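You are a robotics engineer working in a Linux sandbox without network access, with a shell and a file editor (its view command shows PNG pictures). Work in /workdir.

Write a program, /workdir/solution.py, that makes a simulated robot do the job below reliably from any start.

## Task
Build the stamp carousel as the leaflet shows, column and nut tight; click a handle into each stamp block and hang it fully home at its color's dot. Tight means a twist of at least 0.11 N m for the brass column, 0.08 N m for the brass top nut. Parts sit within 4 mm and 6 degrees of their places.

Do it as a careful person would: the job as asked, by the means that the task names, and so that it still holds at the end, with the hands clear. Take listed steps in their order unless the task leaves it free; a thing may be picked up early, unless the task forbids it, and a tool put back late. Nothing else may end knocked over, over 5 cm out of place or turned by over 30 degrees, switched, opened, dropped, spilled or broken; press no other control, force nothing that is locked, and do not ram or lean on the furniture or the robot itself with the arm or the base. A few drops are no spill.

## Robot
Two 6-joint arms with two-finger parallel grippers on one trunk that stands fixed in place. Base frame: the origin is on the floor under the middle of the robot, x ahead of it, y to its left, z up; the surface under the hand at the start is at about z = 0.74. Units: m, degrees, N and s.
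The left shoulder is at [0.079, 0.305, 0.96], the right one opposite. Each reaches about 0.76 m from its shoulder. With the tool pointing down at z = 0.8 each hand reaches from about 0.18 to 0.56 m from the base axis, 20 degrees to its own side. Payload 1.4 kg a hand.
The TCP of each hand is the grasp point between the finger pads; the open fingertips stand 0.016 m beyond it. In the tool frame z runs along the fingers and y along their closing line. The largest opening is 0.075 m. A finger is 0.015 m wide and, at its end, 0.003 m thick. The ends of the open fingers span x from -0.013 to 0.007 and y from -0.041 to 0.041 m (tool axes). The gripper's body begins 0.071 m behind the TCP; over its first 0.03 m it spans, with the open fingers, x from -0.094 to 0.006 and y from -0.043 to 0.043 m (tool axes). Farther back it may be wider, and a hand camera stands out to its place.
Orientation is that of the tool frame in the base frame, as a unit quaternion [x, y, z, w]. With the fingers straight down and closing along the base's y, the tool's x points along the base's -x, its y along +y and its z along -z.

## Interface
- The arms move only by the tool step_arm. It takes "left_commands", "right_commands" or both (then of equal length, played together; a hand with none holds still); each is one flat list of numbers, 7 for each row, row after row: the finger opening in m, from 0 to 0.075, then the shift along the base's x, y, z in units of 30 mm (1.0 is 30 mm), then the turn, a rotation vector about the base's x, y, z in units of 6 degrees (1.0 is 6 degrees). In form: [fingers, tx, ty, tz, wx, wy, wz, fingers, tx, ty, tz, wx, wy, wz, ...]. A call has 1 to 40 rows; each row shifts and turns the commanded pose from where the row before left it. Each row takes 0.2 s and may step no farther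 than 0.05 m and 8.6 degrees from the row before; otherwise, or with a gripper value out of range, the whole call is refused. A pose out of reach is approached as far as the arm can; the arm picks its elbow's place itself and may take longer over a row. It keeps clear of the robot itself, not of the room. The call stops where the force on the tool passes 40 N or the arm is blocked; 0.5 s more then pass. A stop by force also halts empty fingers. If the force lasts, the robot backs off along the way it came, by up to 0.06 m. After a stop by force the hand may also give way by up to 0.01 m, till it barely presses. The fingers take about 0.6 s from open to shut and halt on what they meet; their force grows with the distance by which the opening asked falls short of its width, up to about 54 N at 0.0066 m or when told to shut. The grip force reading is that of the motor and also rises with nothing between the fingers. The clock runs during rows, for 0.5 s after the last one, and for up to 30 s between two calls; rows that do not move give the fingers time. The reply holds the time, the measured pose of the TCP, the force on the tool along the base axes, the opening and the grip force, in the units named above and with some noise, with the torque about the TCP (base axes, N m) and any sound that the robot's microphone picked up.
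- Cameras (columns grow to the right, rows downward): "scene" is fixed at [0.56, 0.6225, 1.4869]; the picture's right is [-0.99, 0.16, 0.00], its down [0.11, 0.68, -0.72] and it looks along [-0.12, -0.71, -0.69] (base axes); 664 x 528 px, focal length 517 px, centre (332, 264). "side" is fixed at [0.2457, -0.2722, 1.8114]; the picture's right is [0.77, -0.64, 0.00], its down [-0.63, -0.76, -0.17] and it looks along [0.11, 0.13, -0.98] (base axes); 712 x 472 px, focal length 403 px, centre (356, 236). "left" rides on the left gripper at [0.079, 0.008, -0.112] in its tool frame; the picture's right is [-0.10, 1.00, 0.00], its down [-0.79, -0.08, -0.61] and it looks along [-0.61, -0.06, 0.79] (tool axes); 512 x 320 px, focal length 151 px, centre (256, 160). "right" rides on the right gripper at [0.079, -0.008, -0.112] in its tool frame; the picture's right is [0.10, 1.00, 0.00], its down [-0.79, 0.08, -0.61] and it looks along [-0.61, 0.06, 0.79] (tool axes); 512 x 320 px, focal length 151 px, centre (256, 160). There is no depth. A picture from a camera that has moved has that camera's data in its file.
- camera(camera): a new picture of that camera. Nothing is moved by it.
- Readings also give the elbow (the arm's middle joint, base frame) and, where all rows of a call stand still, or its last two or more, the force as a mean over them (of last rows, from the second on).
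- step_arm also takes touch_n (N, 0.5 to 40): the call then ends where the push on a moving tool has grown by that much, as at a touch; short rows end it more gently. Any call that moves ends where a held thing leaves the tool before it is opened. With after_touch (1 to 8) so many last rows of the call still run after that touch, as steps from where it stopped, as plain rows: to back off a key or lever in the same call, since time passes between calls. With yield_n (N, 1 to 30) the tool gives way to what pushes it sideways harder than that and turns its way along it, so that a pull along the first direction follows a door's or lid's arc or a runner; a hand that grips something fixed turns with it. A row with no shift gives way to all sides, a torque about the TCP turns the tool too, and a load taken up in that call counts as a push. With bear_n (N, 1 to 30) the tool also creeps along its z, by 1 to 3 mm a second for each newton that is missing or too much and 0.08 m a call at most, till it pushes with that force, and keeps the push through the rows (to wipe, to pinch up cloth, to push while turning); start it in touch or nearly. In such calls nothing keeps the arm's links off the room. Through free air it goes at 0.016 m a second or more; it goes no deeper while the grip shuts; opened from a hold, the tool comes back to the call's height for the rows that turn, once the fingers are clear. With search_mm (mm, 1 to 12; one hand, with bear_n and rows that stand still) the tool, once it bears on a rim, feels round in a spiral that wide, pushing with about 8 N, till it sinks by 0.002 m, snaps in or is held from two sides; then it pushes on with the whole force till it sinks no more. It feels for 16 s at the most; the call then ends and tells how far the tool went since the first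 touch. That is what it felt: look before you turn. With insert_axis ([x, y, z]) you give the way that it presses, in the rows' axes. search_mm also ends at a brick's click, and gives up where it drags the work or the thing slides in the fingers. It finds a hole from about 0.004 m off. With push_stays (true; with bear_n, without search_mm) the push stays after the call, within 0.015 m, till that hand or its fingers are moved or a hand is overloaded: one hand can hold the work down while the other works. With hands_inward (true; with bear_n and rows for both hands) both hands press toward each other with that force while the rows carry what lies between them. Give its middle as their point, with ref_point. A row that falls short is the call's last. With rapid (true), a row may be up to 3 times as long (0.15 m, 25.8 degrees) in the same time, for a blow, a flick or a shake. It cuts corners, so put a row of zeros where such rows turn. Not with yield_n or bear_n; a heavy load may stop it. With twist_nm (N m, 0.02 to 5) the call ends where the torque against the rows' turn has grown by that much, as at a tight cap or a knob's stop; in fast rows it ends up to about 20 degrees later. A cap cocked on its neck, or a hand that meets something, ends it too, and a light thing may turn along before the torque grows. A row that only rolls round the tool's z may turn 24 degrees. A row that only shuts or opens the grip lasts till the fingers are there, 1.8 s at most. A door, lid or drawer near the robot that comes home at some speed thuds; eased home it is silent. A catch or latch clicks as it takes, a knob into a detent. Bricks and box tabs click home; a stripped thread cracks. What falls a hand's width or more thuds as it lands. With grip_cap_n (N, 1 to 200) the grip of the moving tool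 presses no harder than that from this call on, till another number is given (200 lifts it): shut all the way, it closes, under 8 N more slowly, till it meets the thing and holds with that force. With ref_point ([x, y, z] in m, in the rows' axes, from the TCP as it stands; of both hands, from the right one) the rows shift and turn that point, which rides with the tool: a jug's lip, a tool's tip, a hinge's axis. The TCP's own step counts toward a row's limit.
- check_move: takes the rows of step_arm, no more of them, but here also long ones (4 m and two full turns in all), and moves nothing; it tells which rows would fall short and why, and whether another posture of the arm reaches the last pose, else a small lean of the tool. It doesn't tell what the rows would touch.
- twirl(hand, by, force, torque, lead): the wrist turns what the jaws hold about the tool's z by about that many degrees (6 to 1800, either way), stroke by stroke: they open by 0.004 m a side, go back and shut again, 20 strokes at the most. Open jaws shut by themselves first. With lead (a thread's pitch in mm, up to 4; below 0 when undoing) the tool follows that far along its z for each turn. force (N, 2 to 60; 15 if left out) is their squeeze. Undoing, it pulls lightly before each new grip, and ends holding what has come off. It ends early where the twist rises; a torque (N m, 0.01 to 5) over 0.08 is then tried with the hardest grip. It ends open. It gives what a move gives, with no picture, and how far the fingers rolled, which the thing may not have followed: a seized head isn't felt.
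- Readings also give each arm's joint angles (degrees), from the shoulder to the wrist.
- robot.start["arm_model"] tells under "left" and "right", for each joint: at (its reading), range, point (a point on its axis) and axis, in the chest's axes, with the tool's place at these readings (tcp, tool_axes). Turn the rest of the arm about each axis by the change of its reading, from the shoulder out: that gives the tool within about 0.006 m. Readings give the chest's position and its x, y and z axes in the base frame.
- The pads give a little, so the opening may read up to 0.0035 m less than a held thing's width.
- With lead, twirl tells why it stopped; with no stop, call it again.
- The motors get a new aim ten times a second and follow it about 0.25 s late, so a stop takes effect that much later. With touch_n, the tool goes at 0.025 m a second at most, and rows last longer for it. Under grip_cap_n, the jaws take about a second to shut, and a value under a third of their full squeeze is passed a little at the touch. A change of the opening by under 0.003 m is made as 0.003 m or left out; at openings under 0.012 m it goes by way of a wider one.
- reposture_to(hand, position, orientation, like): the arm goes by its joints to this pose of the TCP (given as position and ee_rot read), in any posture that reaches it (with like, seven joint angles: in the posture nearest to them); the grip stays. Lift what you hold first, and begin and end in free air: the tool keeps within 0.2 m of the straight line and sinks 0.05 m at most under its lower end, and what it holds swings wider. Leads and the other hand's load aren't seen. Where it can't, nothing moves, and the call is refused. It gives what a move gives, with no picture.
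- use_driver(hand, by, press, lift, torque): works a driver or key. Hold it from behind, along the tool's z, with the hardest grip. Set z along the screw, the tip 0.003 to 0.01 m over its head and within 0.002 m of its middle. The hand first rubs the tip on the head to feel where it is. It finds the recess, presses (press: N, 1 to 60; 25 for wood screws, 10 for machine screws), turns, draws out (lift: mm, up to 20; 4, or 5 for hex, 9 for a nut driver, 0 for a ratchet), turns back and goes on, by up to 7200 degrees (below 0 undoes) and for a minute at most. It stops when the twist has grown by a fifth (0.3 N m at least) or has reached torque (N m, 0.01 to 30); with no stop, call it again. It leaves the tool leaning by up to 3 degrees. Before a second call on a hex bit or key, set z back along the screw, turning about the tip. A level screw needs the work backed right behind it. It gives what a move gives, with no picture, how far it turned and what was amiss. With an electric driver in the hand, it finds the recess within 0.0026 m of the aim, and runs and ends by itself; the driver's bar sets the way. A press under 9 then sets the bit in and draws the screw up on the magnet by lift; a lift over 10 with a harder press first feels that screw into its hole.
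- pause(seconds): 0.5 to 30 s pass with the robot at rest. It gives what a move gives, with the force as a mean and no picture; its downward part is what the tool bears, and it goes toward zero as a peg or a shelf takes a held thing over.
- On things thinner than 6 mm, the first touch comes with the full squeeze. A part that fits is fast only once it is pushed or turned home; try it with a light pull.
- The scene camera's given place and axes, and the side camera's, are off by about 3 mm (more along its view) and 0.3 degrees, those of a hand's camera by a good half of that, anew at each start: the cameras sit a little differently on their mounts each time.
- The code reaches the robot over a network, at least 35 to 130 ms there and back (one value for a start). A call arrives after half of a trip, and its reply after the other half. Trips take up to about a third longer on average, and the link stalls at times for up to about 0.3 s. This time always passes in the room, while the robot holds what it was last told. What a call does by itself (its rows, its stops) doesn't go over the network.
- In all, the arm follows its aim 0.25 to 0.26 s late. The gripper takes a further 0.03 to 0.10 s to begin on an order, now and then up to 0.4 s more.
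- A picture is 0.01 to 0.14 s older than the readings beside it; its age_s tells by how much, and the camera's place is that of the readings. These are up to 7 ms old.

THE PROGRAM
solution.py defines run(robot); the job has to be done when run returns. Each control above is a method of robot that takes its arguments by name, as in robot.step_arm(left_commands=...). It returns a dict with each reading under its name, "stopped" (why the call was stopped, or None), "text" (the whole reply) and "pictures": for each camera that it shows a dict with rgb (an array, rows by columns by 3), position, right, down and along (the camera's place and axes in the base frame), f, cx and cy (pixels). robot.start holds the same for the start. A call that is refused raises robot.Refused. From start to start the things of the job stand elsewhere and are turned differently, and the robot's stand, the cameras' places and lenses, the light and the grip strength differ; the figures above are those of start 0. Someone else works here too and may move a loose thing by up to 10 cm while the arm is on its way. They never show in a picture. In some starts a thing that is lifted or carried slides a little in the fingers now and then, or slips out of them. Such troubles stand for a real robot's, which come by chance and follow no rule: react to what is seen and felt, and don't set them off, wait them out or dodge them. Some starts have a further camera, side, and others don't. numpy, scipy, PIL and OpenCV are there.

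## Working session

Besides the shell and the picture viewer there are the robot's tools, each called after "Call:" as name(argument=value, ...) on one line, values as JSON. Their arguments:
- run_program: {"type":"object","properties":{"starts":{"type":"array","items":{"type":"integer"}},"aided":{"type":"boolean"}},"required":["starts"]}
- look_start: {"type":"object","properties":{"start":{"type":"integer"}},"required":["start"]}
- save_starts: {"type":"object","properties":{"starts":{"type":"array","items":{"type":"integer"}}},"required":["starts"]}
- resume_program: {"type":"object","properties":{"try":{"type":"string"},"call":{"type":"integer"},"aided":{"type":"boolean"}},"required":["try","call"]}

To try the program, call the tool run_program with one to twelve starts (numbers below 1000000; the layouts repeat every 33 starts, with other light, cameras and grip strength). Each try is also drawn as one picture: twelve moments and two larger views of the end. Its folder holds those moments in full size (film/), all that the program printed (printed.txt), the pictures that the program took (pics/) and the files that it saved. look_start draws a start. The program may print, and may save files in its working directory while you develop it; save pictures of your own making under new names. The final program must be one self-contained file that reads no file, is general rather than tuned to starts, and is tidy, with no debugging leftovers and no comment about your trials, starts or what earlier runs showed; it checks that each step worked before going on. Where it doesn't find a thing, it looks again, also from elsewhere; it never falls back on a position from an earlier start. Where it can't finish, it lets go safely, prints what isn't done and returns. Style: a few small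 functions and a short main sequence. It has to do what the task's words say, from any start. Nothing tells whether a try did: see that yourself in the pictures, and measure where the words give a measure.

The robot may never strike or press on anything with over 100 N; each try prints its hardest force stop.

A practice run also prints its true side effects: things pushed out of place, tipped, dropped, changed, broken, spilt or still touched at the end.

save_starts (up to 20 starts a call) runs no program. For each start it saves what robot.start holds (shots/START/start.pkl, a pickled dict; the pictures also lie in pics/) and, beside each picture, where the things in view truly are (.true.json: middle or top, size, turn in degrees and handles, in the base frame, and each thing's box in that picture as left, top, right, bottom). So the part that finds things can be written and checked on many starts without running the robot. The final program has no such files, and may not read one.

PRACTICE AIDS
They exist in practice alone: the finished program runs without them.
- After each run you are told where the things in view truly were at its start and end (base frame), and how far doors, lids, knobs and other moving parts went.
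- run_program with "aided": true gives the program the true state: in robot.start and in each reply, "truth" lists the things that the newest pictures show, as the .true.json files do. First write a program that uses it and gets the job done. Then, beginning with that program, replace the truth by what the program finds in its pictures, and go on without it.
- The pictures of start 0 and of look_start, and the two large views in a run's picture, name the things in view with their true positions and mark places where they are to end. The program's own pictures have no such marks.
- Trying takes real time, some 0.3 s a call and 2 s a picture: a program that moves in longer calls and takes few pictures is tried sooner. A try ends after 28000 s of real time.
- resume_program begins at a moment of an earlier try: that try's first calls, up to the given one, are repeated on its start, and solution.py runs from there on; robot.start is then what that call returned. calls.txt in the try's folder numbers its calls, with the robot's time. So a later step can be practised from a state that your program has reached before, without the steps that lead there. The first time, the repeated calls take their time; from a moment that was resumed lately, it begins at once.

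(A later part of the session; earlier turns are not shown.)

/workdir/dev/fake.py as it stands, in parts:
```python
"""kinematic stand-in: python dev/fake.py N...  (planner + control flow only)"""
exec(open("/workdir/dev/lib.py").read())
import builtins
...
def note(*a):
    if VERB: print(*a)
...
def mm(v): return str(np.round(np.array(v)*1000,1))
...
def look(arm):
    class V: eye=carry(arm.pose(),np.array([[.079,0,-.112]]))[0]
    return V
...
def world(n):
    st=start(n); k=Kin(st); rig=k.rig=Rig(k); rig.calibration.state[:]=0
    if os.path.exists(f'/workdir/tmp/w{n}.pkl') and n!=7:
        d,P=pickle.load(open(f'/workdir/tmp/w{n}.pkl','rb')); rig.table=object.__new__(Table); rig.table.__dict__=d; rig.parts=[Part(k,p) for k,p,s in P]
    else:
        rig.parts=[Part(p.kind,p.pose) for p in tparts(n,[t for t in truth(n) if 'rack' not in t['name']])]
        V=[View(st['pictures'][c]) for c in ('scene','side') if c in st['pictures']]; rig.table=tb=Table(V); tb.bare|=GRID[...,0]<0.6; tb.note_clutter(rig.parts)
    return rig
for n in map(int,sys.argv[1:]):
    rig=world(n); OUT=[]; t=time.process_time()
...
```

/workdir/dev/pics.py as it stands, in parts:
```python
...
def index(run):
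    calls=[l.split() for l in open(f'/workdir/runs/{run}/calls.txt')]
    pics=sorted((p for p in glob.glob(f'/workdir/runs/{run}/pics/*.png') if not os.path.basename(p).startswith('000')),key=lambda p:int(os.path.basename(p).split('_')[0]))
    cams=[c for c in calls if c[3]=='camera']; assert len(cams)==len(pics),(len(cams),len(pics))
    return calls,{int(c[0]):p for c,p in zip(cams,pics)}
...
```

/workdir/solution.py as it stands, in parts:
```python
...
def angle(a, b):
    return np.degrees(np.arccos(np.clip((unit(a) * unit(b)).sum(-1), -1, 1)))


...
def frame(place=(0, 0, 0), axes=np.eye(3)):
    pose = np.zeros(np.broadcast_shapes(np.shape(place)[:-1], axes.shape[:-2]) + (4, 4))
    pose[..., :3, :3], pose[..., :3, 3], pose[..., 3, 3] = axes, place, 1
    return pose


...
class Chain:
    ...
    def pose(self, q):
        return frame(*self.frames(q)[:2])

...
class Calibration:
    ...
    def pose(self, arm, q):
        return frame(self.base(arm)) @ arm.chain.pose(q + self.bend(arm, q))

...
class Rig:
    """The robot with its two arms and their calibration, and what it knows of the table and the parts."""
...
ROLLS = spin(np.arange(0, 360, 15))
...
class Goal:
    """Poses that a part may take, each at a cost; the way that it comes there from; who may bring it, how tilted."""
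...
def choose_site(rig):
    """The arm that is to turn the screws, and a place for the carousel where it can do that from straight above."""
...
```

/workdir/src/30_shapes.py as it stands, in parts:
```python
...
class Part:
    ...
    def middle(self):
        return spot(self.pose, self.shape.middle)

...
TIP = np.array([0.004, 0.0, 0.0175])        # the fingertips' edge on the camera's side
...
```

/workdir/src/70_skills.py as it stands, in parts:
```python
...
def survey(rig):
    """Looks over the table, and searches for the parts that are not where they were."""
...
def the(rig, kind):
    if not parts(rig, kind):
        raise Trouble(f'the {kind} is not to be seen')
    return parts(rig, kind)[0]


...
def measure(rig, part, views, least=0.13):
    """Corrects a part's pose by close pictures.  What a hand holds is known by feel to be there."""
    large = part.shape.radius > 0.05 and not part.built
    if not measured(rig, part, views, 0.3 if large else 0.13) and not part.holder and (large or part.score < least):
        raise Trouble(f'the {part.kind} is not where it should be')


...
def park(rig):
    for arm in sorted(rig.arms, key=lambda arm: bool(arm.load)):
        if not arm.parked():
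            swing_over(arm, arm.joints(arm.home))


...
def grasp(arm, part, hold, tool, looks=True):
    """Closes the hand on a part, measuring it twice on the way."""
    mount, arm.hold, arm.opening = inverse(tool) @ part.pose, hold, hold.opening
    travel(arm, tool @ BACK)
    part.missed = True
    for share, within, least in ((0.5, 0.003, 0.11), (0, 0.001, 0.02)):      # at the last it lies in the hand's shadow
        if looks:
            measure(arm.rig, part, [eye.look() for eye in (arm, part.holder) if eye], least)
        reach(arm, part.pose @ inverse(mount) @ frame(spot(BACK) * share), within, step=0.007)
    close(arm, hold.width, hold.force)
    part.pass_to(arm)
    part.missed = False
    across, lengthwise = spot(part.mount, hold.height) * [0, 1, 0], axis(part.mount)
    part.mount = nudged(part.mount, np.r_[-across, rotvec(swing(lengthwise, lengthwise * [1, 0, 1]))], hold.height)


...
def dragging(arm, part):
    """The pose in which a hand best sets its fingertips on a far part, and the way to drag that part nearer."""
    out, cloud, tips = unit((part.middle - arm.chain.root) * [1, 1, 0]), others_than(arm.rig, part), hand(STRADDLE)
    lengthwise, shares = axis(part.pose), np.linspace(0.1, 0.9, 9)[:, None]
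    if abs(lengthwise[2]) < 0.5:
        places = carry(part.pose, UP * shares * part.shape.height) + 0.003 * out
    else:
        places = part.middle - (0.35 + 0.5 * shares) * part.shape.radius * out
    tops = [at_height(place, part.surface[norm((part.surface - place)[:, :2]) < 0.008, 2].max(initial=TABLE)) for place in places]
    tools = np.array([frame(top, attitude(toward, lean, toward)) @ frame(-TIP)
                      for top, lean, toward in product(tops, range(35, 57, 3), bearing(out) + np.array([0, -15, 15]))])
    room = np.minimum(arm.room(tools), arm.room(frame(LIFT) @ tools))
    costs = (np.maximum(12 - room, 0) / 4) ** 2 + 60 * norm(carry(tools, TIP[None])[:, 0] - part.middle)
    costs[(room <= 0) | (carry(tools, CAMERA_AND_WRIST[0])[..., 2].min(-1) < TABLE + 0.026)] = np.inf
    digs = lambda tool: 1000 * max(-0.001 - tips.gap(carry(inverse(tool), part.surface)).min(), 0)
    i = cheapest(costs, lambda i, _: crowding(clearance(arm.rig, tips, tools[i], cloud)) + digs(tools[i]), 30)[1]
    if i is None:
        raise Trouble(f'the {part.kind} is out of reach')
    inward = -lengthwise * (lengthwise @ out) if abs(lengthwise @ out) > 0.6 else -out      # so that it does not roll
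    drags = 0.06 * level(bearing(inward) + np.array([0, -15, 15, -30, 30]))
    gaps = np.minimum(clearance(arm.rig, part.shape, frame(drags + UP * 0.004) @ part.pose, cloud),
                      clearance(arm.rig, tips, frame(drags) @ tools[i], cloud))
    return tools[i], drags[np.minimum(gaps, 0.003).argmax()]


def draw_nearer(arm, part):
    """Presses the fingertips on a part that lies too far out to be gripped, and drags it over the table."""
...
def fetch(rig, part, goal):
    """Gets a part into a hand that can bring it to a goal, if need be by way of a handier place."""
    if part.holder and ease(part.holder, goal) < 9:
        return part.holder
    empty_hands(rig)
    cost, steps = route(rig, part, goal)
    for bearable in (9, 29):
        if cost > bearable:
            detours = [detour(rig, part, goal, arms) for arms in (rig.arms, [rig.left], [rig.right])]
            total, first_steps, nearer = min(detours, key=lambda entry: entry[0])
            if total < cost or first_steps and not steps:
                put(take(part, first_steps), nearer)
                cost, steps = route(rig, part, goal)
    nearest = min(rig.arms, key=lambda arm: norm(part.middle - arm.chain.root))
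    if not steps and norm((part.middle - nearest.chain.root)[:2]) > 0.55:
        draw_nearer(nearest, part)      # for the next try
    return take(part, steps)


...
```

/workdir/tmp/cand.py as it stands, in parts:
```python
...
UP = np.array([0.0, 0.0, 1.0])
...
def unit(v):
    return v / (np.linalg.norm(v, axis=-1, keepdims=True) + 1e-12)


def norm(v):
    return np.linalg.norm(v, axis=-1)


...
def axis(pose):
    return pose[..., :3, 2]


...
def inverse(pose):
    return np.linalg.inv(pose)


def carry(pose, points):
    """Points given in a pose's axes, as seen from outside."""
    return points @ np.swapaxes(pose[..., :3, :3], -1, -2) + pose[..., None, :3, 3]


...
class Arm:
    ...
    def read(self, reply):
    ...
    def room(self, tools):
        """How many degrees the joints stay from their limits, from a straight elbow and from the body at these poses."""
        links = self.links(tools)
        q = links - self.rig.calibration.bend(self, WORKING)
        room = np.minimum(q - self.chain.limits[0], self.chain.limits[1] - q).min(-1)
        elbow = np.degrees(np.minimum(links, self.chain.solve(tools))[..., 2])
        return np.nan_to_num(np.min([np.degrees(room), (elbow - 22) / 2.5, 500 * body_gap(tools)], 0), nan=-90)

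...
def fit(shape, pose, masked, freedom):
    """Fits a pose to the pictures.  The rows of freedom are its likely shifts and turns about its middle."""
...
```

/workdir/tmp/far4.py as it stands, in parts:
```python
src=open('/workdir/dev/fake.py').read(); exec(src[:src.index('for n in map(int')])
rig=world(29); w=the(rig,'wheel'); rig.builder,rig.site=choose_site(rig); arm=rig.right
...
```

View /workdir/tmp/n1.png

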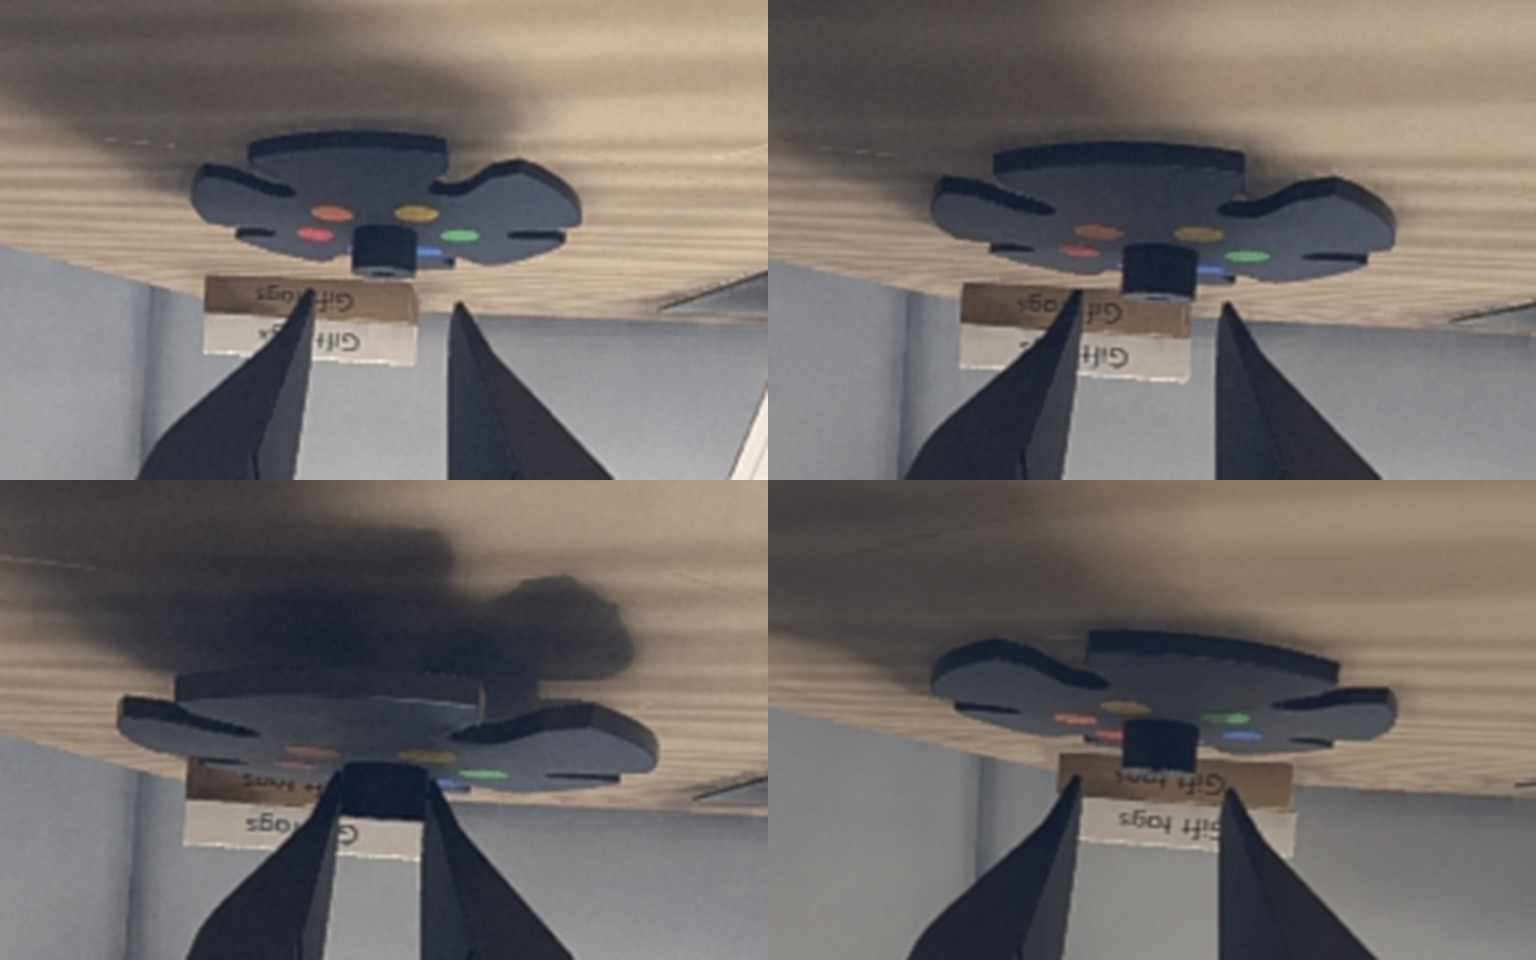

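```bash
cd /workdir; sed -n 1,88p src/40_vision.py; grep -n "freedom_of\|resting(" src/*.py; grep -n "def look" -A14 src/20_arm.py; grep -n "^def sights\|^def sample" -A14 src/*.py | head -50
```

```text
# ---------------------------------------------------------------- finding and measuring parts

GRID, CELL = Grain.grid([0.15, -0.9], [0.95, 0.8])[::2, ::2], 2 * Grain.CELL


def climb(score, size, rounds=5, count=250):
    """The x, in standard deviations of its prior, for which a log likelihood is highest."""
    mean, covariance = np.zeros(size), np.eye(size)
    for _ in range(rounds):
        x = mean + RANDOM.standard_normal((count, size)) @ np.linalg.cholesky(covariance).T * 1.3
        best = x[np.argsort(norm(x) ** 2 / 2 - score(x))[:count // 10]]
        mean, covariance = best.mean(0), np.cov(best.T) + 0.04 * covariance
    return mean


def blot(view, mask, part):
    for hull in part.shape.hulls():
        view.cover(mask, carry(part.pose, hull))


def sights(views, points, others=()):
    """The best views of some points, each with a mask of what neither hands nor other parts hide, and a weight."""
    found, centre = [], points.mean(0)
    for view in views:
        depth, mask = (centre - view.eye) @ view.axes[:, 2], view.clear.copy()
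        rays = points[:, None] + unit(view.eye - points)[:, None] * np.arange(0.006, 0.2, 0.003)[:, None]
        for other in others:
            if norm(other.middle - centre) < 0.3 and other.shape.gap(carry(inverse(other.pose), rays)).min() < 0:
                blot(view, mask, other)
        weight, clear = min(view.f / depth / 800, 1.0), lookup(mask, view.project(points)).mean()
        if depth > 0.03 and clear > 0.02:
            found.append((weight * clear, (view, mask, weight)))
    return [entry for _, entry in sorted(found, key=lambda entry: -entry[0])[:4]]


def sample(part):
    """Some points of a part's surface, clear of its two ends."""
    points = part.shape.surface[np.abs(part.shape.surface[:, 2] / part.shape.height - 0.55) < 0.44]
    return carry(part.pose, points[::len(points) // 60 + 1])


def agreement(shape, poses, masked):
    """How well the pictures' colours bear out these poses: near 1 for the true one."""
    inside, halo, normals = shape.probes
    total = np.zeros(len(poses))
    for material, points, importance in inside + [(shape.material, halo, -0.6)]:
        points, have, seen = carry(poses, points), 0.0, 0.02
        for view, mask, weight in masked:
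            pixels = view.project(points)
            weights = weight * lookup(mask, pixels)
            if importance < 0:
                gaze = unit(spot(poses[0]) - view.eye) @ poses[:, :3, :3]
                weights = weights * np.exp(-(gaze @ normals.T / 0.3) ** 2)
            have, seen = have + (weights * view.share(material, pixels)).mean(1), seen + weights.mean(1)
        total = total + importance * have / seen
    return total / sum(importance for _, _, importance in inside)


def edge_strengths(shape, pose, view, mask):
    """For each point of the outline: how edge-like the picture is across it, and how a change of pose moves it."""
    points, tangents, outward, materials = shape.edges(carry(inverse(pose), view.eye[None])[0])
    points, R = carry(pose, points), pose[:3, :3]
    pixels = view.project(points)
    slopes = (view.project(points[:, None] + 1e-4 * np.eye(3)) - pixels[:, None]) / 1e-4
    normals = unit(np.einsum('ni,nij->nj', tangents @ R.T, slopes))[:, ::-1] * [1, -1]
    pull = np.einsum('nij,nj->ni', slopes, normals)
    sign = np.sign((pull * (outward @ R.T)).sum(1))[:, None]
    lines = pixels[:, None] + (normals * sign)[:, None] * np.arange(-20, 21)[:, None] / 2
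    tones = lookup(blur(view.tones, 0.6), lines) * [2.2, 2.0, 1.0]
    step = norm(tones[:, 5:-3] - tones[:, 3:-5])
    own = np.zeros(lines.shape[:2])
    for material in set(materials):
        own[materials == material] = view.share(material, lines[materials == material])
    own = (own[:, :-2] + own[:, 1:-1] + own[:, 2:]) / 3
    strength = step / (step + 0.2) * (0.25 + own[:, :-6] * (1 - own[:, 6:]))
    seen = lookup(mask, lines[:, 16:25]).min(1) > 0.5
    moves = np.c_[pull, np.cross(points - spot(pose, shape.middle), pull)] * sign
    return np.float32(strength[seen]), moves[seen]


def outline_match(shape, pose, masked):
    """How well the pictures' edges bear out a pose."""
    strengths = np.concatenate([edge_strengths(shape, pose, view, mask)[0] for view, mask, _ in masked])
    return np.log(0.06 + strengths[:, 15:18].max(1)).sum() / max(len(strengths), 1)


src/40_vision.py:108:def resting(shape, shift=0.003):
src/40_vision.py:192:            part.pose, part.score = fit(shape, pose, sights(views, sample(part)), resting(shape))
src/70_skills.py:71:def freedom_of(part):
src/70_skills.py:74:        return np.diag([0.003, 0.003, 0.0002, 0, 0, 0.15]) if part.built else resting(part.shape)
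src/70_skills.py:96:    pose, part.score = fit(shape, start, masked, freedom_of(part))
src/70_skills.py:98:        pose, part.score = fit(shape, pose, masked, freedom_of(part))
162:    def look(self):
163-        """A picture of the hand's camera with its true pose."""
164-        view = self.rig.picture(self.name)
165-        change = self.rig.calibration.place_hand(self, view)
166-        model = self.rig.calibration.pose(self, self.q)
167-        self.fix = np.eye(4) if change is None else inverse(model) @ nudged(model, change)
168-        return self.rig.mask_hands(view)
169-
170-
171-class Rig:
172-    """The robot with its two arms and their calibration, and what it knows of the table and the parts."""
173-
174-    def __init__(self, robot):
175-        self.robot = robot
176-        self.arms = self.left, self.right = Arm(self, 'left'), Arm(self, 'right')
src/40_vision.py:23:def sights(views, points, others=()):
src/40_vision.py-24-    """The best views of some points, each with a mask of what neither hands nor other parts hide, and a weight."""
src/40_vision.py-25-    found, centre = [], points.mean(0)
src/40_vision.py-26-    for view in views:
src/40_vision.py-27-        depth, mask = (centre - view.eye) @ view.axes[:, 2], view.clear.copy()
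src/40_vision.py-28-        rays = points[:, None] + unit(view.eye - points)[:, None] * np.arange(0.006, 0.2, 0.003)[:, None]
src/40_vision.py-29-        for other in others:
src/40_vision.py-30-            if norm(other.middle - centre) < 0.3 and other.shape.gap(carry(inverse(other.pose), rays)).min() < 0:
src/40_vision.py-31-                blot(view, mask, other)
src/40_vision.py-32-        weight, clear = min(view.f / depth / 800, 1.0), lookup(mask, view.project(points)).mean()
src/40_vision.py-33-        if depth > 0.03 and clear > 0.02:
src/40_vision.py-34-            found.append((weight * clear, (view, mask, weight)))
src/40_vision.py-35-    return [entry for _, entry in sorted(found, key=lambda entry: -entry[0])[:4]]
src/40_vision.py-36-
src/40_vision.py-37-
src/40_vision.py:38:def sample(part):
src/40_vision.py-39-    """Some points of a part's surface, clear of its two ends."""
src/40_vision.py-40-    points = part.shape.surface[np.abs(part.shape.surface[:, 2] / part.shape.height - 0.55) < 0.44]
src/40_vision.py-41-    return carry(part.pose, points[::len(points) // 60 + 1])
src/40_vision.py-42-
src/40_vision.py-43-
src/40_vision.py-44-def agreement(shape, poses, masked):
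src/40_vision.py-45-    """How well the pictures' colours bear out these poses: near 1 for the true one."""
src/40_vision.py-46-    inside, halo, normals = shape.probes
src/40_vision.py-47-    total = np.zeros(len(poses))
src/40_vision.py-48-    for material, points, importance in inside + [(shape.material, halo, -0.6)]:
src/40_vision.py-49-        points, have, seen = carry(poses, points), 0.0, 0.02
src/40_vision.py-50-        for view, mask, weight in masked:
src/40_vision.py-51-            pixels = view.project(points)
src/40_vision.py-52-            weights = weight * lookup(mask, pixels)
```

```bash
cd /workdir && python - <<'E'
import sys; sys.path.insert(0,'/workdir/dev'); from ed import *
rep('''def freedom_of(part):
    """The likely errors of a part's pose, as shifts and turns about its middle."""
    if not part.holder:
''','''def freedom_of(rig, part):
    """The likely errors of a part's pose, as shifts and turns about its middle."""
    if not part.holder:
        if part.kind == 'wheel' and span(nearest_arm(rig, part), part) > 0.66:      # it shows a stretched arm's height and lean
            return np.diag([0.004, 0.004, 0.004, 0.035, 0.035, 0.08])
''')
rep("fit(shape, start, masked, freedom_of(part))","fit(shape, start, masked, freedom_of(rig, part))")
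rep("fit(shape, pose, masked, freedom_of(part))","fit(shape, pose, masked, freedom_of(rig, part))")
rep('''def freedom_of(rig, part):''','''def span(arm, part):
    return norm((part.middle - arm.chain.root)[:2])


def nearest_arm(rig, part):
    return min(rig.arms, key=lambda arm: span(arm, part))


def freedom_of(rig, part):''')
rep('''    nearest = min(rig.arms, key=lambda arm: norm(part.middle - arm.chain.root))
    if not steps and norm((part.middle - nearest.chain.root)[:2]) > 0.55:
        draw_nearer(nearest, part)      # for the next try
''','''    if not steps and span(nearest_arm(rig, part), part) > 0.55 and abs(axis(part.pose)[2]) < 0.5:
        draw_nearer(nearest_arm(rig, part), part)       # for the next try
''')
rep('''    lengthwise, shares = axis(part.pose), np.linspace(0.1, 0.9, 9)[:, None]
    if abs(lengthwise[2]) < 0.5:
        places = carry(part.pose, UP * shares * part.shape.height) + 0.003 * out
    else:
        places = part.middle - (0.35 + 0.5 * shares) * part.shape.radius * out
''','''    lengthwise, places = axis(part.pose), carry(part.pose, UP * np.linspace(0.1, 0.9, 9)[:, None] * part.shape.height) + 0.003 * out
''')
rep("sets its fingertips on a far part, and the way","sets its fingertips on a part that lies on its side, and the way")
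rep('''            measure(arm.rig, part, [eye.look() for eye in (arm, part.holder) if eye], least)
''','''            measure(arm.rig, part, [eye.look() for eye in (arm, part.holder) if eye], least)
            note('   measured', part.kind, mm(part.middle), np.round(axis(part.pose), 3), '%.2f' % part.score, 'tilt', hold.tilt, 'room %.1f' % arm.room(part.pose @ inverse(mount)))
''')
E
grep -n "\bspan\b" src/*.py | head -20
cat > tmp/far5.py <<'E'
src=open('/workdir/dev/fake.py').read(); exec(src[:src.index('for n in map(int')])
for n in range(33):
    rig=world(n); w=the(rig,'wheel'); c=the(rig,'column'); a=nearest_arm(rig,c)
    print(n,'wheel %.3f'%span(nearest_arm(rig,w),w),'column %.3f'%span(a,c),np.round(c.middle,2),'along %.2f'%abs(axis(c.pose)@unit((c.middle-a.chain.root)*[1,1,0])))
E
python tmp/far5.py
```

```text
src/10_calibration.py:47:        span, upper, fore = np.hypot(far, high), self.upper, norm(self.fore)
src/10_calibration.py:49:            lift = np.pi / 2 - np.arctan2(high, far) - np.arccos((upper ** 2 + span ** 2 - fore ** 2) / (2 * upper * span))
src/10_calibration.py:50:            elbow = np.arccos((span ** 2 - upper ** 2 - fore ** 2) / (2 * upper * fore)) + np.arctan2(*self.fore[::-2])
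src/70_skills.py:71:def span(arm, part):
src/70_skills.py:76:    return min(rig.arms, key=lambda arm: span(arm, part))
src/70_skills.py:82:        if part.kind == 'wheel' and span(nearest_arm(rig, part), part) > 0.66:      # it shows a stretched arm's height and lean
src/70_skills.py:289:    if not steps and span(nearest_arm(rig, part), part) > 0.55 and abs(axis(part.pose)[2]) < 0.5:
0 wheel 0.519 column 0.582 [ 0.59 -0.05  0.75] along 0.66
1 wheel 0.543 column 0.446 [ 0.5  -0.27  0.75] along 0.67
2 wheel 0.582 column 0.593 [0.61 0.07 0.75] along 0.32
3 wheel 0.624 column 0.643 [ 0.7  -0.21  0.75] along 0.77
4 wheel 0.562 column 0.526 [ 0.5  -0.02  0.75] along 0.12
5 wheel 0.539 column 0.558 [ 0.6  -0.16  0.75] along 0.96
6 wheel 0.684 column 0.392 [ 0.43 -0.17  0.75] along 1.00
7 wheel 0.597 column 0.443 [ 0.46 -0.1   0.75] along 0.88
8 wheel 0.536 column 0.395 [ 0.39 -0.08  0.75] along 0.81
9 wheel 0.564 column 0.323 [ 0.33 -0.12  0.75] along 0.44
10 wheel 0.556 column 0.429 [ 0.41 -0.06  0.75] along 0.99
11 wheel 0.527 column 0.530 [ 0.58 -0.19  0.75] along 0.99
12 wheel 0.578 column 0.428 [ 0.39 -0.02  0.75] along 0.95
13 wheel 0.637 column 0.432 [ 0.39 -0.02  0.75] along 0.92
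14 wheel 0.665 column 0.613 [ 0.66 -0.17  0.75] along 0.81
15 wheel 0.652 column 0.273 [ 0.33 -0.35  0.75] along 0.34
16 wheel 0.526 column 0.632 [ 0.65 -0.06  0.75] along 0.97
17 wheel 0.536 column 0.612 [ 0.6  -0.02  0.75] along 0.77
18 wheel 0.492 column 0.528 [ 0.54 -0.08  0.75] along 0.92
19 wheel 0.536 column 0.504 [ 0.56 -0.32  0.75] along 0.98
20 wheel 0.559 column 0.536 [ 0.57 -0.46  0.75] along 0.62
21 wheel 0.632 column 0.685 [ 0.69 -0.02  0.75] along 0.35
22 wheel 0.588 column 0.636 [ 0.63 -0.03  0.75] along 0.03
23 wheel 0.539 column 0.570 [ 0.62 -0.22  0.75] along 0.53
24 wheel 0.517 column 0.538 [ 0.54 -0.06  0.75] along 0.65
25 wheel 0.571 column 0.474 [0.43 0.   0.76] along 0.99
26 wheel 0.605 column 0.314 [ 0.33 -0.14  0.75] along 0.94
27 wheel 0.645 column 0.575 [ 0.63 -0.22  0.75] along 0.00
28 wheel 0.552 column 0.468 [ 0.41 -0.61  0.75] along 0.68
29 wheel 0.702 column 0.598 [ 0.65 -0.18  0.75] along 0.17
30 wheel 0.528 column 0.441 [ 0.5  -0.26  0.75] along 1.00
31 wheel 0.576 column 0.306 [ 0.33 -0.44  0.75] along 0.22
32 wheel 0.693 column 0.643 [ 0.68 -0.13  0.75] along 0.03
```

```bash
cd /workdir && sed -i 's/def span(arm, part)/def outreach(arm, part)/; s/lambda arm: span(arm, part)/lambda arm: outreach(arm, part)/; s/span(nearest_arm(rig, part), part)/outreach(nearest_arm(rig, part), part)/' src/70_skills.py && cat > tmp/hook.py <<'E'


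def note(*a): print(*a)
def mm(v): return np.round(np.array(v) * 1000, 1)
def show(arm, tag=''): print('  ', tag, mm(carry(arm.pose(), TIP[None])[0]), 'lean %.0f' % angle(axis(arm.pose()), -UP), 'F', arm.force, 'w', arm.width)
_run = run
def run(robot):
    if 'truth' not in robot.start:
        return _run(robot)
    rig = Rig(robot); survey(rig); rig.builder, rig.site = choose_site(rig)
    goal = Goal(frame(rig.site + UP * 0.137) @ ROLLS, UP * 0.025, tilt=35)
    tell = lambda p: print(p.kind, mm(p.middle), 'span %.3f' % outreach(nearest_arm(rig, p), p))
    wheel, column = the(rig, 'wheel'), the(rig, 'column')
    try:
        if outreach(nearest_arm(rig, wheel), wheel) > 0.655:
            tell(wheel); print('held', fetch(rig, wheel, goal).width); tell(wheel)
        else:
            tell(column); draw_nearer(nearest_arm(rig, column), column); park(rig)
    except Trouble as e: print('  TROUBLE', e)
E
cat src/[0-8]*.py tmp/hook.py > solution.py && python -c "import solution" && sed -i 's/^rig=world(29).*$//; s/^for xy in (\[.729.*$//' tmp/far.py && python tmp/far.py
```

```text
column [ 0.712 -0.111  0.754] span 0.679 tip [ 0.708 -0.112  0.763] lean 50 room 11.8 way [-0.058 -0.017 -0.   ] 0.1s ok
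column [ 0.744 -0.101  0.754] span 0.712 tip [ 0.708 -0.112  0.765] lean 50 room 11.8 way [-0.058 -0.017 -0.   ] 0.1s ok
column [ 0.732 -0.122  0.754] span 0.695 tip [ 0.741 -0.151  0.769] lean 53 room 8.0 way [-0.058 -0.015 -0.   ] 0.1s ok
handle [ 0.782 -0.482  0.752] the handle is out of reach
handle [ 0.748 -0.48   0.752] the handle is out of reach
handle [ 0.768 -0.464  0.752] the handle is out of reach
handle [ 0.752 -0.472  0.752] span 0.713 tip [ 0.714 -0.471  0.76 ] lean 50 room 11.5 way [-0.06   0.002  0.   ] 0.0s ok
handle [ 0.718 -0.47   0.752] span 0.679 tip [ 0.714 -0.471  0.764] lean 50 room 11.5 way [-0.06   0.002  0.   ] 0.0s ok
handle [ 0.738 -0.454  0.752] span 0.695 tip [ 0.742 -0.448  0.764] lean 50 room 3.0 way [-0.059  0.013  0.   ] 0.0s ok
```

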